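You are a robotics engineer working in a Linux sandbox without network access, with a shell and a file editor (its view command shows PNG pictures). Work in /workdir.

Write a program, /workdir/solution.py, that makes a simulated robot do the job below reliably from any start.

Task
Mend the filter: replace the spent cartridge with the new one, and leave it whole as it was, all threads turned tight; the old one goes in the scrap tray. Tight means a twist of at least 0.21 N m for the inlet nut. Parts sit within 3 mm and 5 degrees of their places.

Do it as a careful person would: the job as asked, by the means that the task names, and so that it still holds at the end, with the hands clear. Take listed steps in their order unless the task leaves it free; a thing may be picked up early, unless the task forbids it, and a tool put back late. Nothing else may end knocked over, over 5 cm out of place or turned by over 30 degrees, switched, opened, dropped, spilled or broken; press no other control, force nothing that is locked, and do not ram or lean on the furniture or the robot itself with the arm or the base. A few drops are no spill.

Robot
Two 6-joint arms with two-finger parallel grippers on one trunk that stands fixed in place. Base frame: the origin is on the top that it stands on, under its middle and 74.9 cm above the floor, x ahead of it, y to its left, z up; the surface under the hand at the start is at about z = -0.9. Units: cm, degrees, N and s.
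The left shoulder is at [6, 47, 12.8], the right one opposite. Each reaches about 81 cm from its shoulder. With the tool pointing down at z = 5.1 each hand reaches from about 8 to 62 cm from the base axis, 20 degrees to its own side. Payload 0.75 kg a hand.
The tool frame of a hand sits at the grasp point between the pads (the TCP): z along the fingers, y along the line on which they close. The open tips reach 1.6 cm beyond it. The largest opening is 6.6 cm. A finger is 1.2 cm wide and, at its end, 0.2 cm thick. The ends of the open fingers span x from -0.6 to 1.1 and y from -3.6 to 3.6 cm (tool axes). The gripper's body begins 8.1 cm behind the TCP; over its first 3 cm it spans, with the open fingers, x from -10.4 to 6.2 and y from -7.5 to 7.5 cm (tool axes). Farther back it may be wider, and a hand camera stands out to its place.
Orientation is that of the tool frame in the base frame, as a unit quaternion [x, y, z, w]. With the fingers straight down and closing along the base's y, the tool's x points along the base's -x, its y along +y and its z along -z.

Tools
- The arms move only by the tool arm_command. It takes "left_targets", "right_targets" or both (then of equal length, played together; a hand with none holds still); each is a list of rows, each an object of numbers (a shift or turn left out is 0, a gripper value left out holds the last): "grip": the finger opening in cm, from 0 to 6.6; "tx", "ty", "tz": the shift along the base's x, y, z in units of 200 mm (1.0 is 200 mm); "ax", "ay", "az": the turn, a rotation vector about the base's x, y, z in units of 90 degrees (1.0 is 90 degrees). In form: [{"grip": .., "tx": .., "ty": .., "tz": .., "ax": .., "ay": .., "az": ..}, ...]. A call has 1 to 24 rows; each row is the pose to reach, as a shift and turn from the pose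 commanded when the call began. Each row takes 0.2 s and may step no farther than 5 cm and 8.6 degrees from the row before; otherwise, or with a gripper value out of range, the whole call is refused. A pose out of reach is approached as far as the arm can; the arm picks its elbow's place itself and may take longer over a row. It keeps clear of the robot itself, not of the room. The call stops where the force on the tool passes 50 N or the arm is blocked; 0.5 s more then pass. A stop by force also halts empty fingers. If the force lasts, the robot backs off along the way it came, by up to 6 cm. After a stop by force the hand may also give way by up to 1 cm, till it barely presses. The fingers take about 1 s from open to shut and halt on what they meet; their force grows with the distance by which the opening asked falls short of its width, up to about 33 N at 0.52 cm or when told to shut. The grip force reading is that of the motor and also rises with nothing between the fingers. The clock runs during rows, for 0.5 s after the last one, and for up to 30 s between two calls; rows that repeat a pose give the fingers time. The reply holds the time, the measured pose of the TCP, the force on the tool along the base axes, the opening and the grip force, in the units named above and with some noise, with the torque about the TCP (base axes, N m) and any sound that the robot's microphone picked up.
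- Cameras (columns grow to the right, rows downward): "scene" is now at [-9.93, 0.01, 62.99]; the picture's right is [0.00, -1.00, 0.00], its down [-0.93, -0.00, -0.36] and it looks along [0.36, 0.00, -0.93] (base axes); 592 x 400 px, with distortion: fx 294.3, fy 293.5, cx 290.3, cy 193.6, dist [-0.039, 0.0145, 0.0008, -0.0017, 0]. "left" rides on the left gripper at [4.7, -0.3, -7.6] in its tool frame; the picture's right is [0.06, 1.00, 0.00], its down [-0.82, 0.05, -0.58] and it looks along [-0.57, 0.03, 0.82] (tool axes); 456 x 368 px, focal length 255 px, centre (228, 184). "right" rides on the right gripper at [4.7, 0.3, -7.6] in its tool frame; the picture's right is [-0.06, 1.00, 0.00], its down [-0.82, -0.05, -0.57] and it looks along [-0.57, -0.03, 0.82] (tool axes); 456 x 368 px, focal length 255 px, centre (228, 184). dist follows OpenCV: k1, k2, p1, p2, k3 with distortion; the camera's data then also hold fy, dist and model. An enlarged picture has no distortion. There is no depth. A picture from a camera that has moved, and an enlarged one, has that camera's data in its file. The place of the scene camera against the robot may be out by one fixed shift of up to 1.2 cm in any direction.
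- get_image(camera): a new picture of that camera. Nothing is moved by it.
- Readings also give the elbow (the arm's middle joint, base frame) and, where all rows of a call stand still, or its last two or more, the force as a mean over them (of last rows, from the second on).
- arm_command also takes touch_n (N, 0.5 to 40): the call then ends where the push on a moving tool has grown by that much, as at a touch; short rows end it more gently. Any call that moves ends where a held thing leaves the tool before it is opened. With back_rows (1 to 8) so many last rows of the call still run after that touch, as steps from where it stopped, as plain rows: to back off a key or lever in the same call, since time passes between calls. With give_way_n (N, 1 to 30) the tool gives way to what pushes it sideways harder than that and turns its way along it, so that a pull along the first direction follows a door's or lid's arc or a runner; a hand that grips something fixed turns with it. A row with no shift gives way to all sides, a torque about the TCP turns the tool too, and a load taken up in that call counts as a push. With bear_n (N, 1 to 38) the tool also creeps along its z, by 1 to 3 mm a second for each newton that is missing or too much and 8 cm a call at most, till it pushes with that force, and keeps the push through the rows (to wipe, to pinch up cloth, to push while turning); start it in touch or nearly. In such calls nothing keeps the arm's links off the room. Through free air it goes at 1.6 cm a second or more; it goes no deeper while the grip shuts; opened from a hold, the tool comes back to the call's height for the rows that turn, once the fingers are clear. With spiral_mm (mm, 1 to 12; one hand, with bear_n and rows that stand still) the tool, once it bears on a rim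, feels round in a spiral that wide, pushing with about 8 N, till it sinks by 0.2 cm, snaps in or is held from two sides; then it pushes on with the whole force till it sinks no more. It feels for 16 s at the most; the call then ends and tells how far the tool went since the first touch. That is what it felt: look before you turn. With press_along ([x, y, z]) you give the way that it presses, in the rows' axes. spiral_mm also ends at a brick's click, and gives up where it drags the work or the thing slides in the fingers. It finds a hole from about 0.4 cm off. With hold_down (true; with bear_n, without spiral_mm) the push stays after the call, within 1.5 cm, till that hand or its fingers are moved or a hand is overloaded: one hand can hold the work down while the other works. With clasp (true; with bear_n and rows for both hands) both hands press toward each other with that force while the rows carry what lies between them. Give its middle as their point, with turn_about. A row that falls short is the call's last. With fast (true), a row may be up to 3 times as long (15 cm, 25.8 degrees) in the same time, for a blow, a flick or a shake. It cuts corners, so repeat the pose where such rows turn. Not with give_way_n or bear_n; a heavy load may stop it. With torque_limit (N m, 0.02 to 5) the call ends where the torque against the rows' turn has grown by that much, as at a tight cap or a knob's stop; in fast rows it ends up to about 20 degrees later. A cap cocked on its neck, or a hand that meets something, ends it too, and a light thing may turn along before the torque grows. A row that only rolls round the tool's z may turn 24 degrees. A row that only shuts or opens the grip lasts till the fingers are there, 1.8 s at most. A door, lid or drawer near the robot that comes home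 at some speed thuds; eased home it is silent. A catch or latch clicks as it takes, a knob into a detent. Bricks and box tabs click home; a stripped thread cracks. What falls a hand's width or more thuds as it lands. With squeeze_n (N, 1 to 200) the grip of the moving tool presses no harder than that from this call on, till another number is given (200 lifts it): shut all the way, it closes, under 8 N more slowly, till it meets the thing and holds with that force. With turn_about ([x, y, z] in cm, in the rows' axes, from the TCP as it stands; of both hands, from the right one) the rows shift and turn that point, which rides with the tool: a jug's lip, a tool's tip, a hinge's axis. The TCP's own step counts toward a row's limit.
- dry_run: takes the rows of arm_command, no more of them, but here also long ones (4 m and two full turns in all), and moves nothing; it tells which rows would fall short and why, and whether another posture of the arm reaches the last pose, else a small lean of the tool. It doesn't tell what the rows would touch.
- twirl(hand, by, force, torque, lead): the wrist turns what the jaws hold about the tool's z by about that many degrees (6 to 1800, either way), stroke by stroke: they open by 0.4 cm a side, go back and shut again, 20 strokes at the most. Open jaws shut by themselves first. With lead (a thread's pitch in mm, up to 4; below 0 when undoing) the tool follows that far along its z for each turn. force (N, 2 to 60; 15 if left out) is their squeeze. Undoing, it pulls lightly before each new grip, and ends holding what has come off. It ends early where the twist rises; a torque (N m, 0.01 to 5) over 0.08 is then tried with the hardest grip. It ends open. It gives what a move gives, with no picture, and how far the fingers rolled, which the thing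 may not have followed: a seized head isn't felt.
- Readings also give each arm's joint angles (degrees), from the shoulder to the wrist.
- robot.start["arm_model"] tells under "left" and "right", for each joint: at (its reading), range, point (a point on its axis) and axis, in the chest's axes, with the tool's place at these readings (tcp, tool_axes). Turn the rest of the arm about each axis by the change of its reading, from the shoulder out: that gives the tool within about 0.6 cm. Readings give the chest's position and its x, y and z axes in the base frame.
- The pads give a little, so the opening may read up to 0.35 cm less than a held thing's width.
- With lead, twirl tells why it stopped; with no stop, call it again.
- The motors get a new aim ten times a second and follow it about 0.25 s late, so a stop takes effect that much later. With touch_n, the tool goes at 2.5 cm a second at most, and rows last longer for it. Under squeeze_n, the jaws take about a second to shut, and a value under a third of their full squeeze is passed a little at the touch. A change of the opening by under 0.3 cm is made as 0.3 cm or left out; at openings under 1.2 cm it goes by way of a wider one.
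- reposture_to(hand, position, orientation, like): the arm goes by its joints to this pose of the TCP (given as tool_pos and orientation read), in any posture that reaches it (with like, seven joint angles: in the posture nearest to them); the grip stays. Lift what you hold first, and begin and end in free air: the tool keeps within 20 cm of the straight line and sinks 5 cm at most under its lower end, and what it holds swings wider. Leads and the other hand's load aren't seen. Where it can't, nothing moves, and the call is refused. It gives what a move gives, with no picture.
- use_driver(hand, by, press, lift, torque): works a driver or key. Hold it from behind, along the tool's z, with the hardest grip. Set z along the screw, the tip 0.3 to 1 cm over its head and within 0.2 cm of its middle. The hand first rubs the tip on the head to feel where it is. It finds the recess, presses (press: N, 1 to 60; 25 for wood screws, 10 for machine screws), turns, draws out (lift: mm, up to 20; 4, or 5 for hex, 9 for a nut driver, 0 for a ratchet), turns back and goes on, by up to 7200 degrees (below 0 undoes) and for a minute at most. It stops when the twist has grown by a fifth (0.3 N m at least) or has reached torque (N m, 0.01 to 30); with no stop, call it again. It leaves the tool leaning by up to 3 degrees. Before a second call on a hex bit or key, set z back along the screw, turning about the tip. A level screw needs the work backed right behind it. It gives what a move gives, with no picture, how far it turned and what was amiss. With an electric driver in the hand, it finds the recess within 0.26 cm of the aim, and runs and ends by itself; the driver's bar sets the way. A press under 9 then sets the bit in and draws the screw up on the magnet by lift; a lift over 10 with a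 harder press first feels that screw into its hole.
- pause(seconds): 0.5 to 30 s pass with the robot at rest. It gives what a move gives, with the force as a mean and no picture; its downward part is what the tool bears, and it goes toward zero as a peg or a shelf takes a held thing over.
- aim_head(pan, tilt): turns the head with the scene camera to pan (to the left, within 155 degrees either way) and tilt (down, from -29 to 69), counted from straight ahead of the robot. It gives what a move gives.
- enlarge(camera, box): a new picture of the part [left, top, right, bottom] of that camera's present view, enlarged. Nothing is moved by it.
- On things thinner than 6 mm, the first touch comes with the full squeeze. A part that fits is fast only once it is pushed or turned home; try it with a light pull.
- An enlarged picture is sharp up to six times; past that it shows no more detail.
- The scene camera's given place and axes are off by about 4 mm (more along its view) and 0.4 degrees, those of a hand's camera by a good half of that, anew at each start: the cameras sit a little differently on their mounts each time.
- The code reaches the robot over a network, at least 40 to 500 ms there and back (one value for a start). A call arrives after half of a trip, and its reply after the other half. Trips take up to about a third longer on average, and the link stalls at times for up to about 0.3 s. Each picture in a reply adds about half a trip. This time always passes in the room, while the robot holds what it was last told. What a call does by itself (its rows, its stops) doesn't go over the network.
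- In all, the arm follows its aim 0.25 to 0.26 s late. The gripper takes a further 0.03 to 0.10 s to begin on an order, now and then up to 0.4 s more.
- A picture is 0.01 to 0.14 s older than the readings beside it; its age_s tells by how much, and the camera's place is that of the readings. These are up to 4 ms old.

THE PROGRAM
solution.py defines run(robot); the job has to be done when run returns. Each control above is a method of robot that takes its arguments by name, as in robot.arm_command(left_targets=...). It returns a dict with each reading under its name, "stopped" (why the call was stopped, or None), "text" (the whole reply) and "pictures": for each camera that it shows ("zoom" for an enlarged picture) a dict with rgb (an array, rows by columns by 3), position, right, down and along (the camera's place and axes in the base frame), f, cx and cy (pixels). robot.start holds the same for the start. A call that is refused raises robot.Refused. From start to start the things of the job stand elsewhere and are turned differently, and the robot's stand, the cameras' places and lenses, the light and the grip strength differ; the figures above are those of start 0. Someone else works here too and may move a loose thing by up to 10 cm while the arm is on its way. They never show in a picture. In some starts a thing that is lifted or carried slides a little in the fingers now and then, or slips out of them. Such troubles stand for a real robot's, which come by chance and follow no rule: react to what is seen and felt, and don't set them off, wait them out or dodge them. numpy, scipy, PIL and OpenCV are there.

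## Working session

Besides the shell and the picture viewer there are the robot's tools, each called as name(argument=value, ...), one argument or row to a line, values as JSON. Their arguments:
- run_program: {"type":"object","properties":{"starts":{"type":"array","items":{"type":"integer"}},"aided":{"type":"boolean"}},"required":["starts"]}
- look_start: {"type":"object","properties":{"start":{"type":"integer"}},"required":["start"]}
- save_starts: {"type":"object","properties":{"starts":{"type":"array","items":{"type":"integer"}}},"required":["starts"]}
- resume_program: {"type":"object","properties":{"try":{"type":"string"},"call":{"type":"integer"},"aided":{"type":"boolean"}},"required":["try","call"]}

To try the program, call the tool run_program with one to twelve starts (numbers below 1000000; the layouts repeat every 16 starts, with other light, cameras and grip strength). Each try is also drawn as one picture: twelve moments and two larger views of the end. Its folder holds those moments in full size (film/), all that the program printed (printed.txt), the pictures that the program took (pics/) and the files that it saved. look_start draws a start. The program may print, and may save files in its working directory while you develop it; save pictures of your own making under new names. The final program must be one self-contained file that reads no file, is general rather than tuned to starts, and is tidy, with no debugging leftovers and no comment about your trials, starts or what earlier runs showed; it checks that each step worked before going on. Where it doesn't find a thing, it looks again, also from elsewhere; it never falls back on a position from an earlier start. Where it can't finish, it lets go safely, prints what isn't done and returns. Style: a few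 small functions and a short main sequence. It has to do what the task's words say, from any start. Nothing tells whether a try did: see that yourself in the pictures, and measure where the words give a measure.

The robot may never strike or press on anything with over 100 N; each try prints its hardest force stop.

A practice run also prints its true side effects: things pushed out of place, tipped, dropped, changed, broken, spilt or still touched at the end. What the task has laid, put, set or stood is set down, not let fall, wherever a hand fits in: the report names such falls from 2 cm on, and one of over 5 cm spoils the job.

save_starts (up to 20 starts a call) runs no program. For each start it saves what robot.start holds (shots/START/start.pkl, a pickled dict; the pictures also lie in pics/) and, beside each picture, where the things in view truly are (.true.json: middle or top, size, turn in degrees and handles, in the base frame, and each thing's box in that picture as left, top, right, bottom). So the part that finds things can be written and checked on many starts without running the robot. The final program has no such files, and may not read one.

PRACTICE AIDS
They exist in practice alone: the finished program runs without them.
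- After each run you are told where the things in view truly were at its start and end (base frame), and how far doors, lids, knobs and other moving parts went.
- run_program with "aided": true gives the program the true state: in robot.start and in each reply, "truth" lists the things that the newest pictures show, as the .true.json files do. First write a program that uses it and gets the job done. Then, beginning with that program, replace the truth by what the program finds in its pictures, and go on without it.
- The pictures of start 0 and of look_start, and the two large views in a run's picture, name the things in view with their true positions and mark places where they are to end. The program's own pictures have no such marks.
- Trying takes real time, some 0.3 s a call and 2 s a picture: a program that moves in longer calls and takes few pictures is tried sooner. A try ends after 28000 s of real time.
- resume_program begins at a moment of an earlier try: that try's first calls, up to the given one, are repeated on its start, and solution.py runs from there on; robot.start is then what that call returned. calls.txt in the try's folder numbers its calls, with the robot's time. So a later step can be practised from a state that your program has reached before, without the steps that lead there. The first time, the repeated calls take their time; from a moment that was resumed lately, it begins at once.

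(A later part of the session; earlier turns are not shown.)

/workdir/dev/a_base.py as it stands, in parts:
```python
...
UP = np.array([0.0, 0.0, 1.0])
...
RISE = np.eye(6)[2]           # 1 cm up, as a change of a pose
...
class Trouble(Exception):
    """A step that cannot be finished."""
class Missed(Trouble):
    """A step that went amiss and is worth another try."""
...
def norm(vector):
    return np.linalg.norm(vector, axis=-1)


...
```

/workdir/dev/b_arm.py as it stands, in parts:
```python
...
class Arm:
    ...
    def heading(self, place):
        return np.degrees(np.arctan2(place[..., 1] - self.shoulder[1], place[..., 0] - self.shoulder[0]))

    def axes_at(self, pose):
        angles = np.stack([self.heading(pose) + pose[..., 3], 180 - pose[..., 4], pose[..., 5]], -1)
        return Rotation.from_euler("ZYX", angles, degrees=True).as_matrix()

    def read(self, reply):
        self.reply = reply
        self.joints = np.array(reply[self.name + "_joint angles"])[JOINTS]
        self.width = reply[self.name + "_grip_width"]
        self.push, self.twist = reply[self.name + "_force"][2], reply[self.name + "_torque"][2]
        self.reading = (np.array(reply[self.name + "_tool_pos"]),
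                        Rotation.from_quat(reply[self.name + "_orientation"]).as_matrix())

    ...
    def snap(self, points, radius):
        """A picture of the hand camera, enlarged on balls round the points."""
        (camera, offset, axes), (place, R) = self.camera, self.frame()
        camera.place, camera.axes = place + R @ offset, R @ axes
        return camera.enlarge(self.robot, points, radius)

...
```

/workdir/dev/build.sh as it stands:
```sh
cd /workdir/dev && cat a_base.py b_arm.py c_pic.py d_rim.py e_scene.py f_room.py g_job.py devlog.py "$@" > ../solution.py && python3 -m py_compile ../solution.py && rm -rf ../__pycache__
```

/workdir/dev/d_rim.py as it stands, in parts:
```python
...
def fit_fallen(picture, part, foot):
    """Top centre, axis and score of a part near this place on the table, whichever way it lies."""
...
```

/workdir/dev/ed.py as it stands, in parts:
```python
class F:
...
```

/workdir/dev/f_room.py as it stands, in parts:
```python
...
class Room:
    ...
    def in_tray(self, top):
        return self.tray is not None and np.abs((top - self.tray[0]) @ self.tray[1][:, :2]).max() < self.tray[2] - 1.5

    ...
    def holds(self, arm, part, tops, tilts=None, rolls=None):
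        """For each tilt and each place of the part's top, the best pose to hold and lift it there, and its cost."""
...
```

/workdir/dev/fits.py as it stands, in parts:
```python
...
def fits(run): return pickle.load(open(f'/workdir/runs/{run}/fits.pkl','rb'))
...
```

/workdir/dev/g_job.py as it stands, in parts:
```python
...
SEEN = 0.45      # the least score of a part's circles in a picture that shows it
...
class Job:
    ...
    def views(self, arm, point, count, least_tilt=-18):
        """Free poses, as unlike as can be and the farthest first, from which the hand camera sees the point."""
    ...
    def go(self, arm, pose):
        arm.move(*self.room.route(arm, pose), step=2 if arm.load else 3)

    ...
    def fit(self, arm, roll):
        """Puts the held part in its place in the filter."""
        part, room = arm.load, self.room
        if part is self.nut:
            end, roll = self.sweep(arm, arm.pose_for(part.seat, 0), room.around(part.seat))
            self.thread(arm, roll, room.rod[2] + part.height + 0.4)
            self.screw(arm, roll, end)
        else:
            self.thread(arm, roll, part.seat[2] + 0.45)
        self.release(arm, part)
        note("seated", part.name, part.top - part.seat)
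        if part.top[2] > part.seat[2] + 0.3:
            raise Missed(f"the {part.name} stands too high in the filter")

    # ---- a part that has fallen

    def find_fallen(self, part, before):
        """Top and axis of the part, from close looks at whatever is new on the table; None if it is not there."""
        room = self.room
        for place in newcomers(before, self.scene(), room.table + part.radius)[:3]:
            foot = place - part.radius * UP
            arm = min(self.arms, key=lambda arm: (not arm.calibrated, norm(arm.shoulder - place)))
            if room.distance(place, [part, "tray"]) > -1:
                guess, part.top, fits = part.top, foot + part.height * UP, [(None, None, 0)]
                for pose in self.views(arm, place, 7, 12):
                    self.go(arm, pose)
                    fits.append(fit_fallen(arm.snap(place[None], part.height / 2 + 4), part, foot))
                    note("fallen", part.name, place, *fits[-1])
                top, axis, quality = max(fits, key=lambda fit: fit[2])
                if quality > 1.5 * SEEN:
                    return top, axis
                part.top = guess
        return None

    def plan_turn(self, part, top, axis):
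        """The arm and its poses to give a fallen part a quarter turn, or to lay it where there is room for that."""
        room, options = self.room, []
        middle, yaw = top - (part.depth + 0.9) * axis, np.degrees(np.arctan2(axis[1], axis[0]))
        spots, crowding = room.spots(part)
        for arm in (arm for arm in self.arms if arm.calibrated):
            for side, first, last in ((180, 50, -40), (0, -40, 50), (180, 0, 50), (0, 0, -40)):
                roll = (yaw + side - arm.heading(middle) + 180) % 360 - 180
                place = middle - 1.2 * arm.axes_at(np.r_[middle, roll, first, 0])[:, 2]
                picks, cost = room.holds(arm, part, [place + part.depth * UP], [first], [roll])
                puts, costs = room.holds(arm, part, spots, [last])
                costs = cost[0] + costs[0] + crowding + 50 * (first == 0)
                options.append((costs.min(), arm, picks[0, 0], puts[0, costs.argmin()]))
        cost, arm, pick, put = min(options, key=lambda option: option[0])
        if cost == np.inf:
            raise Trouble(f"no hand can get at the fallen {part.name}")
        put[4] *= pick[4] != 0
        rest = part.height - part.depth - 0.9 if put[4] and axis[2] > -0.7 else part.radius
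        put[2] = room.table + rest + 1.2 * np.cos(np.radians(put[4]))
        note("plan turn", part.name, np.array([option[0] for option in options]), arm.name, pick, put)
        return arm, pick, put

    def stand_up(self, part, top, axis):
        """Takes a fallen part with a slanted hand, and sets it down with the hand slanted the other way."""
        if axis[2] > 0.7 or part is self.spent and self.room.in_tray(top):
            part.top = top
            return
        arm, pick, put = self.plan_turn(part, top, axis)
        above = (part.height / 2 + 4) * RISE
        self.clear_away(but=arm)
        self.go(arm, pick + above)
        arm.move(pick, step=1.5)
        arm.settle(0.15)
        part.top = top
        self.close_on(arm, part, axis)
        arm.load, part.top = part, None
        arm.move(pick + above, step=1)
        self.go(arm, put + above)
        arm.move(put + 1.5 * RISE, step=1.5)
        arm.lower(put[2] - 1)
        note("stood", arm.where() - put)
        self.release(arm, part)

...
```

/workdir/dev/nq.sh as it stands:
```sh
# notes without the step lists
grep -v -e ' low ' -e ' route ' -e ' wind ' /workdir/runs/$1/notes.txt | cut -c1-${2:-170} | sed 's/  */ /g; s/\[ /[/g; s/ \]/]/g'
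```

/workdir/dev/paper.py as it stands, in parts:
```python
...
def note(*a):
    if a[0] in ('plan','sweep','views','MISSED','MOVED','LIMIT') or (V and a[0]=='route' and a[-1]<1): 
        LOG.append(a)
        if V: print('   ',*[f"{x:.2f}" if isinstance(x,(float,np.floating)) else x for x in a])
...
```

```bash
cd /workdir/dev; cat ed.py; python3 - <<'E'
from ed import F
with F('g_job.py') as rep:
    rep('''                guess, part.top, fits = part.top, foot + part.height * UP, [(None, None, 0)]
                for pose in self.views(arm, place, 7, 12):
                    self.go(arm, pose)
                    fits.append(fit_fallen(arm.snap(place[None], part.height / 2 + 4), part, foot))
                    note("fallen", part.name, place, *fits[-1])
                top, axis, quality = max(fits, key=lambda fit: fit[2])
                if quality > 1.5 * SEEN:
                    return top, axis
                part.top = guess
''','''                guess, part.top = part.top, foot + part.height * UP
                for pose in self.views(arm, place, 12, 12):
                    self.go(arm, pose)
                    top, axis, quality = fit_fallen(arm.snap(place[None], part.height / 2 + 4), part, foot)
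                    note("fallen", part.name, place, top, axis, quality)
                    if quality > 2 * SEEN:
                        return top, axis
                part.top = guess
''')
    rep('''        middle, yaw = top - (part.depth + 0.9) * axis, np.degrees(np.arctan2(axis[1], axis[0]))
        spots, crowding = room.spots(part)
        for arm in (arm for arm in self.arms if arm.calibrated):
            for side, first, last in ((180, 50, -40), (0, -40, 50), (180, 0, 50), (0, 0, -40)):
                roll = (yaw + side - arm.heading(middle) + 180) % 360 - 180
                place = middle - 1.2 * arm.axes_at(np.r_[middle, roll, first, 0])[:, 2]
                picks, cost = room.holds(arm, part, [place + part.depth * UP], [first], [roll])
                puts, costs = room.holds(arm, part, spots, [last])
                costs = cost[0] + costs[0] + crowding + 50 * (first == 0)
                options.append((costs.min(), arm, picks[0, 0], puts[0, costs.argmin()]))
        cost, arm, pick, put = min(options, key=lambda option: option[0])
        if cost == np.inf:
            raise Trouble(f"no hand can get at the fallen {part.name}")
        put[4] *= pick[4] != 0
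        rest = part.height - part.depth - 0.9 if put[4] and axis[2] > -0.7 else part.radius
        put[2] = room.table + rest + 1.2 * np.cos(np.radians(put[4]))
        note("plan turn", part.name, np.array([option[0] for option in options]), arm.name, pick, put)
        return arm, pick, put
''','''        middle, yaw = top - (part.depth + 0.9) * axis, np.degrees(np.arctan2(axis[1], axis[0]))
        spots, crowding = room.spots(part)
        for arm in (arm for arm in self.arms if arm.calibrated):
            for side, first, last in ((180, 50, -40), (0, -40, 50), (180, 0, 50), (0, 0, -40)):
                roll = (yaw + side - arm.heading(middle) + 180) % 360 - 180
                place = middle - 1.2 * arm.axes_at(np.r_[middle, roll, first, 0])[:, 2]
                picks, cost = room.holds(arm, part, [place + part.depth * UP], [first], [roll])
                puts, costs = room.holds(arm, part, spots, [last])
                costs = cost[0] + costs[0] + crowding + 50 * (first == 0)
                options.append((costs.min(), arm, picks[0, 0], puts[0, costs.argmin()]))
        cost, arm, pick, put = min(options, key=lambda option: option[0])
        if cost == np.inf:
            raise Trouble(f"no hand can get at the fallen {part.name}")
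        put[4] *= pick[4] != 0
        rest = part.height - part.depth - 0.9 if put[4] and axis[2] > -0.7 else part.radius
        put[2] = room.table + rest + 1.2 * np.cos(np.radians(put[4]))
        note("plan turn", part.name, np.array([option[0] for option in options]), arm.name, pick, put)
        return arm, pick, put
''')
E
sh build.sh; cat paper.py
```

```text
class F:
    def __init__(s,n): s.n='/workdir/dev/'+n; s.s=open(s.n).read()
    def __enter__(s): return s
    def __call__(s,a,b):
        assert s.s.count(a)==1,(a,s.s.count(a)); s.s=s.s.replace(a,b)
    def __exit__(s,t,*a):
        if t is None: open(s.n,'w').write(s.s)
"""the job on paper: kinematics and planning only, on random layouts.  python3 paper.py a b [v]"""
from off import *
import traceback
G=load_code('a_base','b_arm','c_pic','d_rim','e_scene','f_room','g_job')
V=len(sys.argv)>3; LOG=[]
def note(*a):
    if a[0] in ('plan','sweep','views','MISSED','MOVED','LIMIT') or (V and a[0]=='route' and a[-1]<1): 
        LOG.append(a)
        if V: print('   ',*[f"{x:.2f}" if isinstance(x,(float,np.floating)) else x for x in a])
G['note']=note; globals().update(G)
st=pickle.load(open('/workdir/shots/0/start.pkl','rb'))
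RANGE=np.array(st['arm_model']['left']['range'])[JOINTS]
def layout(seed):
    r=np.random.default_rng(seed); table=r.uniform(-1,.2)
    while True:
        f=np.array([r.uniform(4,21),r.uniform(3,14),0]); R=turn(UP*r.uniform(-15,8))
        if norm(f)<9.5: continue
        into=turn(UP*r.uniform(-21,21))@R[:,0]; foot=f+into*r.uniform(8.5,24)+np.cross(UP,into)*r.uniform(-14,14)+table*UP
        if (0-foot)@into>-9: continue
        tray=f+R@[-3,-35,0] if r.random()<.75 else f+turn(UP*r.uniform(0,360))@[r.uniform(18,32),0,0]
        new=f+turn(UP*r.uniform(0,360))@[r.uniform(9,26),0,0]
        if not(-3<tray[0]<30 and abs(tray[1])<30 and norm(tray)>16 and (tray-foot)@into<-9): continue
        if not(-6<new[0]<30 and -22<new[1]<16 and norm(new)>9.5 and (new-foot)@into<-6 and norm(new-tray)>12): continue
        break
    M=np.array([1,-1 if r.random()<.25 else 1,1])
    return dict(f=f*M,tray=tray*M,new=new*M,foot=foot*M,into=into*M,table=table,scale=r.uniform(1,1.07),R=M[:,None]*R*M,r=r)
class Paper(Job):
    def scene(s,pan=0): s.clear_away()
    def locate(s,p,part): return True
    def locate_tray(s,p): return True
    def look(s,arm,part,*a):
        room=s.room; r=s.L['r']
        if s.taking and not room.on_rod(part.top) and s.moves and r.random()<.3:
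            for _ in range(200):
                top=part.top+turn(UP*r.uniform(0,360))@[r.uniform(4,10),0,0]
                if room.distance(np.r_[top[:2],room.table+1],[part])>part.radius+2 and norm(top[:2])>9.5 and ((top-s.L['f'])@s.L['R'])[0]>-20:
                    part.top=top; s.moves-=1; note('MOVED',part.name,top); raise Missed('moved')
        s.taking=False
    def take(s,*a): s.taking=True; Job.take(s,*a)
    def look_in_hand(s,arm): return 0
    def close_on(s,arm,part): arm.width=2*part.radius-.15; place,R=arm.frame(); arm.held=(part.top-place)@R,UP@R
    def calibrate(s,arm,part,doubt):
        v=s.views(arm,part.top,12)
        if not len(v): raise Missed('no views')
        for pose in v: s.go(arm,pose)
        arm.calibrated=True
    def unscrew(s,arm,a,b): arm.roll(b)
    def screw(s,arm,a,b): arm.roll(b); arm.roll(a)
    def set_down(s,arm,put): arm.rest=2; Job.set_down(s,arm,put)
    def thread(s,arm,*a): arm.rest=1; Job.thread(s,arm,*a)
def send(s,rows,widest=0,**o):
    rows=np.array(rows); over=np.maximum(RANGE[:,0]-rows,rows-RANGE[:,1])
    if over.max()>0: note('LIMIT',s.name,over.max(0),s.pose)
    s.joints=s.wanted; s.reading=s.aim=s.forward(s.joints)[:2]; return True
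Arm.send=send; Arm.learn=lambda s:None; Arm.settle=lambda s,*a:None
Arm.grip=lambda s,w:setattr(s,'width',min(w,OPEN))
def lower(s,h): s.move(np.r_[s.pose[:2],h+s.rest,s.pose[3:]]); return True
Arm.lower=lower
def trial(seed):
    LOG.clear(); L=layout(seed); job=Paper(Fake(st)); job.L=L; room=job.room; job.moves=1; job.taking=False
    for p in room.parts: p.resize(L['scale'])
    room.table=L['table']; room.rod=np.r_[L['f'][:2],room.table+ROD*L['scale']]
    for p in room.parts: p.top=p.seat=np.r_[L['f'][:2],room.table+p.level]
    job.new.top=np.r_[L['new'][:2],room.table+job.new.height]
    room.leaflet=L['foot'],L['into'],21; room.tray=(np.r_[L['tray'][:2],room.table+.4],L['R'],6.4)
    line=np.arange(-40,40,2.); c=np.stack(np.meshgrid(line,line,[room.table],indexing='ij'),-1).reshape(-1,3)
    x=((c-L['f'])@L['R'])[:,0]; deep=(c-L['foot'])@L['into']; side=np.abs((c-L['foot'])@np.cross(UP,L['into']))
    space=np.min([room.distance(c+.5*UP)-1,x+25,34-x,np.maximum(-deep,side-21-.7*np.maximum(deep,0)),np.maximum(c[:,0],np.abs(c[:,1])-5+.1*c[:,0]),38-np.abs(c[:,1])],0)
    room.bare=c[space>2.4],space[space>2.4]
    for arm in job.arms: arm.move(arm.home)
    job.worker=min(job.arms,key=lambda a:norm(a.shoulder-room.rod))
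    res='ok'
    try:
        job.calibrate(job.worker,job.nut,0)
        for step in [(job.nut, ASIDE), (job.housing, ASIDE), (job.pile, ASIDE), (job.spent, TRAY), (job.new, FILTER),(job.pile, FILTER), (job.housing, FILTER), (job.nut, FILTER), (job.spent, TRAY)]:
            job.bring(*step)
    except Trouble as e: res='TROUBLE '+str(e)
    except Exception: res='CRASH '+traceback.format_exc()
    plans=[a for a in LOG if a[0]=='plan']; worst=max(plans,key=lambda a:a[2].min()) if plans else None
    print(seed,res,'f',L['f'][:2],'new',L['new'][:2],'leaf %.0f'%((L['foot']-L['f'])@L['into']),'plans',len(plans),'worst',worst and (worst[1],round(worst[2].min())),'sweep',[int(a[2]-a[1]) for a in LOG if a[0]=='sweep'][:1],
          [str(a[1])[:50] for a in LOG if a[0]=='MISSED' and str(a[1])!='moved'][:3],'LIMIT' if any(a[0]=='LIMIT' for a in LOG) else '',flush=True)
if __name__=='__main__':
    for seed in range(int(sys.argv[1]),int(sys.argv[2])): trial(seed)
```

run_program(
  starts=[93,95,34,86,96,97],
  aided=true,
)

```text
start 93: the program ran to its end; ended at 935 s after 534 calls; force stops 0; side effects: none; picture: runs/039_start93/film.png
truly, at the start (base frame, cm): new cartridge middle [21.3, -5.0, 1.2], turned -69.0 degrees; filter housing middle [13.2, 5.4, 7.8], turned -102.0 degrees; inlet nut middle [13.2, 5.4, 13.5], turned -5.0 degrees; scrap top [2.9, -28.1, -0.1], turned -102.0 degrees; leaflet middle [45.1, -2.5, 12.3], turned -102.0 degrees; scrap tray middle [2.9, -28.1, 1.2], turned -102.0 degrees
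truly, at the end (base frame, cm): new cartridge middle [13.2, 5.4, 6.0], turned -76.0 degrees; filter housing middle [13.2, 5.4, 7.8], turned -103.0 degrees; inlet nut middle [13.2, 5.4, 13.5], turned -12.0 degrees; spent cartridge middle [3.1, -27.9, 1.6], turned -117.0 degrees; scrap top [2.9, -28.0, -0.1], turned -102.0 degrees; scrap tray middle [2.9, -28.0, 1.2], turned -102.0 degrees
The filter is mended.

start 95: the program ran to its end; ended at 1017 s after 602 calls; force stops 0; side effects: none; picture: runs/039_start95/film.png
truly, at the start (base frame, cm): new cartridge middle [24.9, 11.4, 1.3], turned 72.0 degrees; filter housing middle [14.9, 10.0, 8.0], turned -101.0 degrees; inlet nut middle [14.9, 10.0, 13.7], turned -101.0 degrees; scrap top [5.3, -23.8, -0.1], turned -101.0 degrees; leaflet middle [42.1, -2.1, 12.4], turned -114.0 degrees; scrap tray middle [5.3, -23.8, 1.2], turned -101.0 degrees
truly, at the end (base frame, cm): new cartridge middle [14.9, 10.1, 6.2], turned -2.0 degrees; filter housing middle [15.0, 10.1, 8.0], turned -8.0 degrees; inlet nut middle [14.9, 10.0, 13.7], turned -157.0 degrees; spent cartridge middle [5.0, -24.1, 1.7], turned -119.0 degrees; scrap top [5.3, -23.7, -0.1], turned -101.0 degrees; scrap tray middle [5.3, -23.7, 1.2], turned -101.0 degrees
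The filter is mended.

start 34: the program ran to its end; ended at 947 s after 576 calls; force stops 0; side effects: none; picture: runs/039_start34/film.png
truly, at the start (base frame, cm): new cartridge middle [9.3, -7.4, 1.3], turned -179.0 degrees; filter housing middle [12.4, 10.3, 8.2], turned -90.0 degrees; inlet nut middle [12.4, 10.3, 14.2], turned -90.0 degrees; scrap top [9.2, -24.6, -0.2], turned -90.0 degrees; leaflet middle [33.6, 14.0, 13.4], turned -75.0 degrees; scrap tray middle [9.2, -24.6, 1.2], turned -90.0 degrees
truly, at the end (base frame, cm): filter housing middle [12.4, 10.4, 8.2], turned 74.0 degrees; inlet nut middle [12.4, 10.3, 14.2], turned -166.0 degrees; spent cartridge middle [8.4, -24.5, 1.7], turned -120.0 degrees; scrap top [9.2, -24.6, -0.2], turned -90.0 degrees; leaflet middle [33.6, 14.0, 13.4], turned -75.0 degrees; scrap tray middle [9.2, -24.6, 1.2], turned -90.0 degrees
The filter is mended.

start 86: the program ran to its end; ended at 939 s after 579 calls; force stops 0; side effects: none; picture: runs/039_start86/film.png
truly, at the start (base frame, cm): new cartridge middle [12.8, -8.5, 1.2], turned -123.0 degrees; filter housing middle [12.6, 12.6, 8.2], turned -100.0 degrees; inlet nut middle [12.6, 12.6, 14.5], turned -37.0 degrees; scrap top [3.7, -21.4, -0.3], turned -100.0 degrees; leaflet middle [39.3, 14.1, 12.4], turned -118.0 degrees
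truly, at the end (base frame, cm): filter housing middle [12.6, 12.7, 8.2], turned -101.0 degrees; inlet nut middle [12.6, 12.6, 14.2], turned -42.0 degrees; spent cartridge middle [3.9, -20.8, 1.6], turned -121.0 degrees; scrap top [3.7, -21.4, -0.3], turned -100.0 degrees; leaflet middle [39.3, 14.1, 12.4], turned -118.0 degrees; scrap tray middle [3.7, -21.4, 1.0], turned -100.0 degrees
The filter is mended.

start 96: the program ran to its end; ended at 993 s after 587 calls; force stops 0; side effects: none; picture: runs/039_start96/film.png
truly, at the start (base frame, cm): new cartridge middle [9.6, -3.0, 0.9], turned 155.0 degrees; filter housing middle [9.9, 11.0, 7.5], turned -100.0 degrees; inlet nut middle [9.9, 11.0, 13.3], turned -94.0 degrees; scrap top [1.1, -23.0, -0.5], turned -100.0 degrees
truly, at the end (base frame, cm): filter housing middle [9.9, 11.1, 7.5], turned -100.0 degrees; inlet nut middle [9.9, 11.0, 13.2], turned 54.0 degrees; spent cartridge middle [0.6, -23.0, 1.3], turned -113.0 degrees; scrap top [1.1, -23.0, -0.5], turned -100.0 degrees
The filter is mended.

start 97: the program ran to its end; ended at 932 s after 557 calls; force stops 0; side effects: none; picture: runs/039_start97/film.png
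truly, at the start (base frame, cm): new cartridge middle [8.6, -9.6, 1.2], turned -152.0 degrees; filter housing middle [17.4, 9.0, 7.8], turned -94.0 degrees; inlet nut middle [17.4, 9.0, 13.7], turned 126.0 degrees; scrap top [12.1, -25.8, -0.2], turned -94.0 degrees; leaflet middle [44.8, 6.5, 13.4], turned -114.0 degrees; scrap tray middle [12.1, -25.8, 1.1], turned -94.0 degrees
truly, at the end (base frame, cm): filter housing middle [17.3, 8.9, 7.8], turned -92.0 degrees; inlet nut middle [17.4, 9.0, 13.4], turned -108.0 degrees; spent cartridge middle [11.0, -25.8, 1.6], turned -95.0 degrees; scrap top [12.1, -25.7, -0.2], turned -94.0 degrees; scrap tray middle [12.1, -25.7, 1.1], turned -94.0 degrees
The filter is mended.
```

```bash
cd /workdir/dev; for s in 93 95 34 86 96 97; do echo == $s; sh nq.sh 039_start$s | grep -e MISSED -e STOPPED -e SOUND -e tight -e seated -e cpu -e "in hand" -e LOCATED| cut -c1-150; done
```

```text
== 93
[45] LOCATED new cartridge [20.89 -5.15 2.78]
[116] in hand inlet nut [0.09 0.02 -0.23] [-0.45 -0.33 0.] 1.21 [1.12] 2.78
[120] in hand inlet nut [-0.08 -0.01 0.21] [-1.7 1.26 0.05] 1.23 [1.06] 2.78
[141] in hand housing [0.11 0.04 -0.12] [-0.69 -0.33 0.] 1.32 [1.67] 4.94
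[144] in hand housing [0.1 0.04 -0.11] [0.85 -0.05 -0.] 1.37 [1.75] 4.94
[166] in hand pile of rings [0.01 -0.09 -0.06] [0.15 -0.29 0.] 1.35 [1.16] 4.02
[169] in hand pile of rings [-0.01 0.04 0.08] [-0.15 -0.29 0.] 1.43 [0.81] 4.02
[224] in hand spent cartridge [-0.01 0.08 -0.04] [0.18 0.15 -0.04] 1.15 [1.74] 4.05
[259] in hand new cartridge [-0.01 -0.01 -0.21] [0.05 -0.25 0.] 1.36 [1.39] 4.05
[262] in hand new cartridge [0. -0.03 0.05] [0.07 0.23 0.] 1.38 [1.36] 4.05
[308] seated new cartridge [0.06 -0.01 -0.01]
[321] in hand pile of rings [-0.01 0.04 -0.1] [-0.03 -0.22 0.] 1.40 [0.94] 4.02
[324] in hand pile of rings [0. -0.06 -0.02] [0.09 -0.44 0.] 1.38 [1.15] 4.02
[355] seated pile of rings [0.02 -0.06 -0.]
[367] in hand housing [0.13 -0.06 -0.22] [0.31 -0.29 0.] 1.37 [1.62] 4.94
[370] in hand housing [-0.06 0.01 0.11] [-0.41 0.19 -0.] 1.26 [1.64] 4.94
[413] seated housing [0.08 -0.1 -0.02]
[424] in hand inlet nut [-0.07 0.02 -0.03] [-0.22 -0.43 0.] 1.23 [1.12] 2.78
[428] in hand inlet nut [-0.04 0.03 0.04] [1.23 0.45 0.] 1.18 [1.01] 2.78
[512] STOPPED stopped in row 4 (left hand): the torque grew by the amount asked; the commanded pose is now the measured one
[525] tight [0.24 0.33 0.38 0.49]
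[529] seated inlet nut [-0.04 0.02 -0.03]
[534] cpu 26.60
== 95
[44] LOCATED new cartridge [24.6 11.12 2.89]
[123] STOPPED stopped in row 5 (left hand): the held thing left the tool; the commanded pose is now the measured one
[123] MISSED the left hand did not get there (stopped in row 5 (left hand): the held thing left the tool; the commanded pose is now the measured one)
[143] STOPPED stopped in row 10 (left hand): the held thing left the tool; the commanded pose is now the measured one
[143] MISSED the left hand did not get there (stopped in row 10 (left hand): the held thing left the tool; the commanded pose is now the measured one)
[169] in hand inlet nut [-0.07 0.06 -0.15] [0.53 -0.39 0.] 1.18 [0.84] 2.81
[173] in hand inlet nut [0.02 -0.02 -0.04] [-0.57 0.18 -0.] 1.15 [0.97] 2.81
[194] in hand housing [0.15 0.1 -0.19] [-0.13 0.2 0.] 1.34 [1.54] 4.95
[197] in hand housing [-0. 0. 0.] [-0.1 -0.3 0.] 1.44 [1.66] 4.95
[218] in hand pile of rings [0.1 0.05 -0.16] [0.08 0.2 0.] 1.38 [1.22] 4.06
[221] in hand pile of rings [-0.03 -0.01 0.01] [-0.13 -0.01 -0.] 1.50 [1.33] 4.06
[275] in hand spent cartridge [-0.12 0.02 -0.05] [0.18 -0. -0.08] 0.93 [1.61] 4.12
[310] in hand new cartridge [-0. -0.02 -0.05] [-0.08 -0.12 0.] 1.42 [1.48] 3.99
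[313] in hand new cartridge [-0.1 -0.04 0.2] [-2.02 0.1 0.05] 1.38 [1.66] 3.99
[355] seated new cartridge [-0.01 -0.01 0.07]
[368] in hand pile of rings [-0.02 -0.07 -0.12] [0.14 0.63 0.] 1.54 [1.27] 4.06
[371] in hand pile of rings [0.03 0. 0.] [0.4 -0.37 -0.] 1.41 [1.16] 4.06
[401] seated pile of rings [0.06 -0.02 0.12]
[414] in hand housing [0.1 0.05 -0.31] [0.04 -0.34 -0.] 1.48 [1.59] 4.95
[417] in hand housing [-0.1 -0.04 0.3] [-1.54 0.26 0.02] 1.36 [1.39] 4.95
[461] in hand housing [-0.07 0.04 0.11] [0.54 -0.76 -0.01] 0.98 [0.84] 4.95
[465] seated housing [0.08 -0.02 0.07]
[476] in hand inlet nut [0.02 0.01 -0.11] [0.16 0.36 0.] 1.17 [1.] 2.81
[480] in hand inlet nut [-0.08 -0.07 0.26] [-4.31 0.4 0.17] 1.15 [1.19] 2.81
[582] STOPPED stopped in row 11 (left hand): the torque grew by the amount asked; the commanded pose is now the measured one
[593] tight [0.33 0.46]
[597] seated inlet nut [-0. -0. 0.02]
[602] cpu 30.49
== 34
[45] LOCATED new cartridge [8.76 -7.8 2.79]
[133] in hand inlet nut [0.05 0.08 -0.11] [-1.03 -0.3 0.01] 1.12 [1.06] 2.94
[136] STOPPED stopped in row 2 (left hand): the held thing left the tool; the commanded pose is now the measured one
[136] SOUND ['heard: thud']
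[136] MISSED the left hand did not get there (stopped in row 2 (left hand): the held thing left the tool; the commanded pose is now the measured one)
[145] LOCATED inlet nut [-1.66 27.45 1.6]
[159] in hand housing [0.08 0. -0.22] [-0.26 -0.04 0.] 1.42 [1.8] 5.28
[162] in hand housing [-0.04 -0.02 0.01] [0.04 0.2 -0.] 1.36 [1.69] 5.28
[184] in hand pile of rings [-0.01 -0.06 -0.18] [0.17 -0.08 0.] 1.41 [1.29] 4.20
[187] in hand pile of rings [0.03 0.06 -0.05] [0.2 -0.04 0.] 1.45 [1.25] 4.20
[238] in hand spent cartridge [-0.07 -0.15 -0.16] [-0.07 -0.09 0.03] 0.91 [1.61] 4.29
[272] in hand new cartridge [-0.04 -0.16 -0.06] [-0.12 -0.17 0.] 1.40 [1.41] 4.20
[275] in hand new cartridge [-0.01 0.05 0.04] [0.15 -0.02 -0.] 1.39 [1.45] 4.20
[321] seated new cartridge [0.03 -0.02 0.04]
[334] in hand pile of rings [-0.04 0.01 -0.07] [0.16 -0.05 0.] 1.46 [1.26] 4.20
[337] in hand pile of rings [0.06 0.02 -0.01] [0.55 -0.22 0.] 1.41 [0.91] 4.20
[372] seated pile of rings [0.03 -0.02 0.07]
[384] in hand housing [-0.01 0.01 -0.11] [-0.18 0.64 0.] 1.35 [1.56] 5.22
[387] in hand housing [0.1 -0.07 -0.01] [-0.05 -0.5 -0.] 1.45 [1.72] 5.22
[430] seated housing [0.03 -0.05 0.06]
[442] in hand inlet nut [0.02 0.02 -0.12] [-0.98 -0.09 0.01] 1.20 [1.01] 3.00
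[446] in hand inlet nut [-0.03 -0.04 0.13] [1.23 0.25 -0.02] 1.12 [0.98] 3.00
[552] STOPPED stopped in row 17 (left hand): the torque grew by the amount asked; the commanded pose is now the measured one
[567] tight [0.32 0.18 0.26 0.36 0.46]
[571] seated inlet nut [0.01 -0.01 -0.04]
[576] cpu 34.02
== 86
[43] LOCATED new cartridge [13.6 -8.54 3.38]
[115] in hand inlet nut [-0.03 0.04 -0.17] [0.01 -0.59 0.] 1.22 [1.08] 2.96
[119] in hand inlet nut [0.03 -0.02 0.01] [-0.48 1.05 -0.] 1.22 [1.14] 2.96
[141] in hand housing [0.12 0.03 -0.12] [-0.4 -0.32 0.] 1.27 [1.35] 5.28
[144] in hand housing [-0.05 0.03 0.08] [0.1 0.36 -0.] 1.27 [1.72] 5.28
[166] in hand pile of rings [0. 0.01 -0.19] [0.8 0.08 0.01] 1.36 [1.21] 4.29
[169] in hand pile of rings [-0.02 -0.02 0.] [-0.28 -0.02 -0.] 1.50 [1.4] 4.29
[221] in hand spent cartridge [-0.04 0.03 -0.13] [0.62 -0.02 -0.27] 0.99 [1.66] 4.33
[257] in hand new cartridge [0.01 -0.04 -0.14] [0.63 0.13 0.] 1.30 [1.33] 4.33
[260] in hand new cartridge [0.03 0. -0.03] [0.7 -0.27 0.01] 1.33 [1.4] 4.33
[306] seated new cartridge [-0.03 -0.08 -0.26]
[319] in hand pile of rings [-0. -0.02 -0.21] [0.78 -0.06 0.] 1.50 [0.91] 4.26
[322] in hand pile of rings [-0.01 0.04 0.02] [0.2 0.21 0.] 1.34 [0.9] 4.26
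[357] seated pile of rings [0.05 -0.01 -0.21]
[371] in hand housing [0.16 -0.08 -0.14] [0.77 -0.16 0.01] 1.27 [1.62] 5.24
[374] in hand housing [-0.06 -0. 0.01] [-0.24 0.22 -0.] 1.37 [1.45] 5.24
[416] seated housing [0.05 0.01 -0.17]
[427] in hand inlet nut [0.01 0.02 -0.09] [0.25 -0.22 -0.] 1.21 [1.12] 2.96
[431] in hand inlet nut [-0.02 -0.02 0.06] [0.4 -0.42 0.] 1.22 [1.06] 2.96
[550] STOPPED stopped in row 6 (left hand): the torque grew by the amount asked; the commanded pose is now the measured one
[570] tight [0.19 0.15 0.23 0.29 0.42 0.53]
[574] seated inlet nut [0.01 -0.03 -0.3]
[579] cpu 28.44
== 96
[44] LOCATED new cartridge [8.79 -3.14 2.59]
[117] in hand inlet nut [-0.06 0. 0.04] [0.38 0.11 0.] 1.18 [1.04] 2.79
[121] in hand inlet nut [0.02 -0.03 -0.03] [-0.34 -0.38 0.] 1.21 [1.14] 2.79
[143] in hand housing [0.09 -0.11 -0.4] [0.25 0.24 -0.] 1.17 [1.87] 5.02
[146] in hand housing [-0.07 -0. 0.13] [-0.05 -0.02 -0.] 1.25 [1.46] 5.02
[168] in hand pile of rings [0.05 -0.06 0.94] [-0.48 0.48 0.] 1.27 [0.97] 3.94
[176] MISSED the pile of rings slid in the fingers
[195] in hand pile of rings [-0.05 -0.03 -0.27] [0.57 0.24 0.01] 1.37 [1.12] 3.94
[198] in hand pile of rings [-0.02 0.02 -0.01] [-0.41 0.09 -0.] 1.51 [1.45] 3.94
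[253] in hand spent cartridge [-0.17 0.06 -0.19] [0.78 0.27 -0.34] 0.88 [1.53] 4.06
[291] in hand new cartridge [0.01 0.06 -0.05] [1.22 0.08 -0.53] 1.04 [1.58] 3.97
[295] in hand new cartridge [0.2 0.03 0.32] [1.21 -0.06 -0.49] 0.98 [1.21] 3.97
[342] seated new cartridge [-0.03 -0.04 -0.05]
[356] in hand pile of rings [-0.02 -0.11 -0.07] [0.81 -0.02 0.01] 1.52 [1.11] 3.94
[359] in hand pile of rings [-0.03 -0. -0.05] [0.22 -0.21 0.] 1.42 [1.09] 3.94
[389] seated pile of rings [-0.02 -0. -0.01]
[401] in hand housing [0.03 -0.13 -0.17] [0.91 -0.57 0.01] 1.23 [1.19] 5.02
[404] in hand housing [0.02 -0.02 -0.] [-0.94 0.74 -0.01] 1.12 [1.23] 5.02
[420] in hand housing [-0.03 0.01 0.02] [-0.85 -0.47 0.01] 1.12 [0.99] 5.02
[458] seated housing [0.02 0.02 -0.12]
[470] in hand inlet nut [-0.07 -0.08 -0.14] [0.19 0.61 0.] 1.20 [1.06] 2.76
[474] in hand inlet nut [0.05 -0. -0.02] [-0.34 -0.69 -0.] 1.18 [1.02] 2.76
[568] STOPPED stopped in row 21 (left hand): the torque grew by the amount asked; the commanded pose is now the measured one
[578] tight [0.57]
[582] seated inlet nut [0.03 -0. -0.11]
[587] cpu 31.57
== 97
[45] LOCATED new cartridge [7.66 -9.92 2.68]
[99] in hand inlet nut [0.06 0.04 -0.08] [0.03 0.48 0.] 1.24 [1.13] 2.77
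[103] in hand inlet nut [-0.03 0.01 0.04] [0.33 1.26 0.03] 1.25 [1.03] 2.77
[124] in hand housing [0.14 0.01 -0.21] [-0.69 -0.96 0.01] 1.32 [1.67] 4.93
[127] in hand housing [-0.01 0.03 0.] [0.1 0.07 -0.] 1.40 [1.76] 4.93
[149] in hand pile of rings [0.03 0.03 -0.21] [0.25 -0.55 0.] 1.39 [1.27] 4.00
[152] in hand pile of rings [-0.03 -0.01 -0.] [-0.56 0.02 0.] 1.36 [0.98] 4.00
[206] in hand spent cartridge [0.02 0.05 -0.08] [0.66 -0.46 -0.14] 1.09 [1.75] 4.03
[234] LOCATED spent cartridge [10.01 -26.19 2.68]
[241] in hand new cartridge [0.02 0.06 -0.24] [-0.4 -0.5 -0.] 1.39 [1.44] 4.03
[244] in hand new cartridge [0.01 0.01 0.] [0.7 0.02 0.] 1.39 [1.57] 4.03
[260] in hand new cartridge [-0.03 -0. -0.01] [-0.53 0.19 -0.] 1.38 [1.53] 4.03
[305] seated new cartridge [0.08 0.05 -0.21]
[318] in hand pile of rings [0.01 -0.03 -0.11] [0.39 -0.62 0.] 1.40 [1.] 4.03
[321] in hand pile of rings [0.05 0. 0.] [0.05 0.3 -0.] 1.42 [1.25] 4.03
[351] seated pile of rings [0.02 -0.02 -0.16]
[364] in hand housing [0.06 0.03 -0.11] [-0.07 -0.52 0.] 1.42 [1.52] 4.90
[367] in hand housing [-0.05 0. 0.07] [-0.41 0. 0.] 1.48 [1.84] 4.90
[407] in hand housing [-0.23 0.06 -0.49] [-3.92 -0.09 0.19] 0.99 [1.76] 4.90
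[411] seated housing [0.02 -0.06 -0.16]
[418] MISSED the inlet nut is not where it was
[426] LOCATED inlet nut [12.53 27.15 1.55]
[437] in hand inlet nut [0.04 -0.11 -0.11] [-0.24 0.21 0.] 1.24 [1.18] 2.84
[441] in hand inlet nut [0.01 0.04 0.08] [0.44 -0.46 0.] 1.22 [1.17] 2.84
[537] STOPPED stopped in row 15 (left hand): the torque grew by the amount asked; the commanded pose is now the measured one
[548] tight [0.52]
[552] seated inlet nut [-0.05 -0.03 -0.18]
[557] cpu 30.11
```

```bash
cd /workdir/runs; python3 - <<'E'
import os,re,numpy as np
n=0
for run in sorted(os.listdir('.')):
    if run[:3]<'020' or not os.path.exists(run+'/notes.txt'): continue
    L=open(run+'/notes.txt').read().split('\n'); n+=1
    k=0; out=[]
    for l in L:
        if ' grasp ' in l: k=0; part=l.split(' grasp ')[1].split(' [')[0]; g=int(l[1:l.index(']')])
        m=re.match(r'\[(\d+)\] in hand (.*?) \[(.*?)\] \[(.*?)\] (\S+)',l)
        if m:
            d=np.array(m[3].split(),float); a=np.array(m[4].split(),float); k+=1
            if d[2]>.18 or np.abs(d[:2]).max()>.25 or np.linalg.norm(a)>2.5: out.append(f"   {m[1]} {m[2]} look{k} {d} {a} {m[5]}")
        if 'STOPPED' in l and 'held thing' in l: out.append(f"   {l[:6]} SLIP {part} after look {k}, {int(l[1:l.index(']')])-g} calls after grasp")
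    print(run, sum(' in hand ' in l for l in L)); 
    for o in out: print(o)
print(n)
E
```

```text
020_start0 6
021_start0 20
   279 top rings look1 [-0.14 -0.2   0.81] [-0.06 -2.34  0.05] 1.45
   329 top rings look4 [-0.02  0.01 -0.03] [ 0.71 -2.48  0.07] 1.34
   345 top rings look5 [-0.06 -0.02  0.02] [ 0.89 -2.72  0.08] 1.31
   411 top rings look8 [-0.    0.01 -0.01] [ 0.94 -2.74  0.08] 1.30
   427 top rings look9 [ 0.01 -0.   -0.01] [ 0.56 -2.48  0.06] 1.31
   443 top rings look10 [-0.02  0.    0.04] [ 0.84 -2.39  0.06] 1.32
025_start32 19
025_start33 17
   362 inlet nut look3 [-0.06  0.02  0.33] [-0.39 -0.45  0.03] 1.17
025_start34 0
025_start35 18
   414 inlet nut look2 [-0.05 -0.02  0.26] [-4.78 -0.06  0.19] 1.20
025_start36 12
025_start37 17
027_start32 17
   233 spent cartridge look1 [-1.19  0.37  2.74] [-10.03   3.56   5.92] 0.40
027_start34 26
   232 spent cartridge look1 [-1.33 -0.2   3.02] [-9.56  6.37  5.88] 0.47
   270 spent cartridge look1 [-1.4  -0.22  2.95] [-9.51  6.33  5.81] 0.46
   509 inlet nut look2 [-0.09 -0.05  0.25] [-2.76 -0.8   0.12] 1.06
   [590]  SLIP inlet nut after look 0, 1 calls after grasp
   596 inlet nut look1 [ 1.1  -0.32  1.08] [-5.21 14.1   2.05] 0.21
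   716 inlet nut look3 [0.01 0.04 0.19] [ 0.74 -1.08 -0.02] 1.22
   819 inlet nut look3 [-0.55 -0.05  0.62] [-2.5  -3.88  0.23] 1.19
   [841]  SLIP inlet nut after look 1, 4 calls after grasp
027_start36 16
028_start38 15
028_start39 15
   507 inlet nut look2 [-0.14 -0.03  0.2 ] [-3.68  0.1   0.15] 1.25
028_start40 0
028_start41 15
   164 housing look2 [-0.03  0.06  0.25] [-0.51  0.94 -0.  ] 1.19
028_start42 17
   168 housing look2 [-0.17  0.04  0.41] [-0.76  0.26  0.  ] 1.40
028_start43 15
028_start44 6
   [325]  SLIP spent cartridge after look 0, 2 calls after grasp
028_start45 15
028_start46 0
   [70] S SLIP inlet nut after look 0, 2 calls after grasp
   [109]  SLIP inlet nut after look 0, 1 calls after grasp
   [152]  SLIP inlet nut after look 0, 1 calls after grasp
   [192]  SLIP inlet nut after look 0, 1 calls after grasp
   [220]  SLIP inlet nut after look 0, 10 calls after grasp
   [259]  SLIP inlet nut after look 0, 1 calls after grasp
   [297]  SLIP inlet nut after look 0, 1 calls after grasp
028_start47 17
   368 housing look1 [0.08 0.1  0.37] [-0.28 -0.18  0.  ] 1.28
   396 housing look1 [0.   0.04 0.64] [-0.93 -0.65  0.01] 1.31
029_start50 15
029_start56 15
029_start60 10
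   368 new cartridge look1 [-0.16  0.37  0.09] [ 1.8  -4.64 -0.54] 0.63
   372 new cartridge look2 [-0.03  0.24  0.14] [-0.68  5.19  0.07] 0.94
029_start62 15
   129 inlet nut look2 [-0.07  0.01  0.24] [-1.47  0.55  0.06] 1.24
030_start60 0
031_start57 15
031_start60 18
   571 new cartridge look1 [-0.03  0.    0.19] [ 2.45  6.44 -0.58] 0.41
031_start76 22
   271 housing look2 [-0.04 -0.04  0.56] [-1.07 -0.36  0.01] 1.26
   383 new cartridge look1 [-0.93  0.27  2.4 ] [-11.67   2.8   11.23] 0.69
   418 new cartridge look1 [-0.6   0.09  0.63] [-5.52  0.99  4.56] 0.62
   422 new cartridge look2 [-0.7  -0.12  0.73] [-4.79 -0.87  5.04] 0.85
   549 new cartridge look3 [-0.53  0.07  0.64] [-0.14  0.21  0.17] 0.84
   582 new cartridge look1 [-0.1   0.06 -0.25] [ 6.17 -0.35 -2.31] 0.72
   586 new cartridge look2 [-0.11  0.01  0.06] [-5.59  0.92  2.06] 0.96
   867 housing look3 [0.04 0.04 0.57] [1.34 0.5  0.04] 1.16
032_start80 19
   [429]  SLIP inlet nut after look 0, 1 calls after grasp
   468 inlet nut look3 [-0.09 -0.04  0.09] [-5.49  0.03  0.16] 1.21
032_start81 17
   397 housing look3 [-0.13 -0.05 -0.49] [-3.6  -0.59  0.12] 0.86
   403 housing look4 [0.1  0.06 0.48] [ 2.3   0.86 -0.11] 0.81
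032_start83 16
032_start84 16
   453 housing look3 [-0.2   0.05  0.6 ] [-3.11 -0.45  0.08] 1.00
032_start85 15
   117 inlet nut look2 [-0.04 -0.01  0.28] [-1.04  1.05  0.02] 1.21
032_start92 21
   700 housing look3 [-0.25  0.02 -0.44] [-3.74  0.53  0.09] 0.92
   755 housing look6 [-1.33  0.07  1.16] [-8.58  0.52  1.12] 0.93
036_start82 15
036_start86 1
   [118]  SLIP inlet nut after look 1, 9 calls after grasp
036_start87 15
036_start88 15
   266 new cartridge look1 [0.1  0.11 0.75] [1.   0.04 0.01] 1.30
036_start89 17
036_start90 15
036_start91 16
   448 housing look3 [-0.89  0.12  0.36] [-6.22  1.03  0.35] 0.79
036_start93 8
   126 inlet nut look2 [ 0.   -0.03  0.23] [-3.18  1.39  0.09] 1.24
   [225]  SLIP spent cartridge after look 0, 2 calls after grasp
   [305]  SLIP new cartridge after look 1, 4 calls after grasp
036_start94 16
036_start95 20
   311 new cartridge look3 [0.04 0.01 0.45] [-0.17  0.1  -0.  ] 0.99
   441 housing look3 [-0.11 -0.03  0.44] [-1.42 -0.1   0.01] 1.26
   [543]  SLIP housing after look 1, 3 calls after grasp
037_start109 0
038_start109 4
039_start34 14
   [136]  SLIP inlet nut after look 1, 10 calls after grasp
039_start86 15
039_start93 15
   120 inlet nut look2 [-0.08 -0.01  0.21] [-1.7   1.26  0.05] 1.23
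039_start95 16
   [123]  SLIP inlet nut after look 0, 6 calls after grasp
   [143]  SLIP inlet nut after look 0, 1 calls after grasp
   313 new cartridge look2 [-0.1  -0.04  0.2 ] [-2.02  0.1   0.05] 1.38
   417 housing look2 [-0.1  -0.04  0.3 ] [-1.54  0.26  0.02] 1.36
   480 inlet nut look2 [-0.08 -0.07  0.26] [-4.31  0.4   0.17] 1.15
039_start96 17
   168 pile of rings look1 [ 0.05 -0.06  0.94] [-0.48  0.48  0.  ] 1.27
   295 new cartridge look2 [0.2  0.03 0.32] [ 1.21 -0.06 -0.49] 0.98
039_start97 17
   407 housing look3 [-0.23  0.06 -0.49] [-3.92 -0.09  0.19] 0.99
53
```

```bash
cd /workdir/dev; python3 - <<'E'
from ed import F
with F('g_job.py') as rep:
    s=rep.s
    a=s.index('    def plan_turn('); b=s.index('        above = (part.height / 2 + 4) * RISE')
    rep(s[a:b],'''    def turns(self, part, top, axis):
        """Ways to give a fallen part a quarter turn, or to lay it where there is room for that, with their costs."""
        room = self.room
        middle, yaw = top - (part.depth + 0.9) * axis, np.degrees(np.arctan2(axis[1], axis[0]))
        spots, crowding = room.spots(part)
        for arm in (arm for arm in self.arms if arm.calibrated):
            for side, first, last in ((180, 50, -40), (0, -40, 50), (180, 0, 50), (0, 0, -40)):
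                roll = (yaw + side - arm.heading(middle) + 180) % 360 - 180
                place = middle - 1.2 * arm.axes_at(np.r_[middle, roll, first, 0])[:, 2]
                picks, cost = room.holds(arm, part, [place + part.depth * UP], [first], [roll])
                puts, costs = room.holds(arm, part, spots, [last])
                costs = cost[0] + costs[0] + crowding + 50 * (first == 0)
                put = puts[0, costs.argmin()] * [1, 1, 1, 1, first != 0, 1]
                rest = part.height - part.depth - 0.9 if first and axis[2] > -0.7 else part.radius
                put[2] = room.table + rest + 1.2 * np.cos(np.radians(put[4]))
                yield costs.min(), arm, picks[0, 0], put, top, axis

    def stand_up(self, part, top, axis):
        """Takes a fallen part with a slanted hand, and sets it down with the hand slanted the other way."""
        if axis[2] > 0.7 or part is self.spent and self.room.in_tray(top):
            part.top = top
            return
        options = list(self.turns(part, top, axis))
        if part in (self.new, self.spent):      # a cartridge is alike at both ends
            options += self.turns(part, top - part.height * axis, -axis)
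        cost, arm, pick, put, top, axis = min(options, key=lambda option: option[0])
        note("plan turn", part.name, np.array([option[0] for option in options]), arm.name, pick, put)
        if cost == np.inf:
            raise Trouble(f"no hand can get at the fallen {part.name}")
''')
    rep('''            raise Missed(f"the {part.name} stands too high in the filter")
''','''            raise Missed(f"the {part.name} stands too high in the filter")
        if part is self.pile and part.top[2] < self.new.top[2] + part.height - 0.55:
            raise Trouble("a ring of the pile is lost")
''')
E
sh build.sh; cat > brief.sh <<'E'
# the notable lines of the runs of one batch
for d in /workdir/runs/$1_start*; do r=$(basename $d); echo "== $r"; sh /workdir/dev/nq.sh $r | grep -e MISSED -e STOPPED -e SOUND -e tight -e Traceback -e fallen -e stood | grep -v -e "torque grew" -e "MISSED.*held thing" | sed 's/; the commanded.*//; s/stopped in row//' | cut -c1-130; done
E
```

```text
(no output)
```

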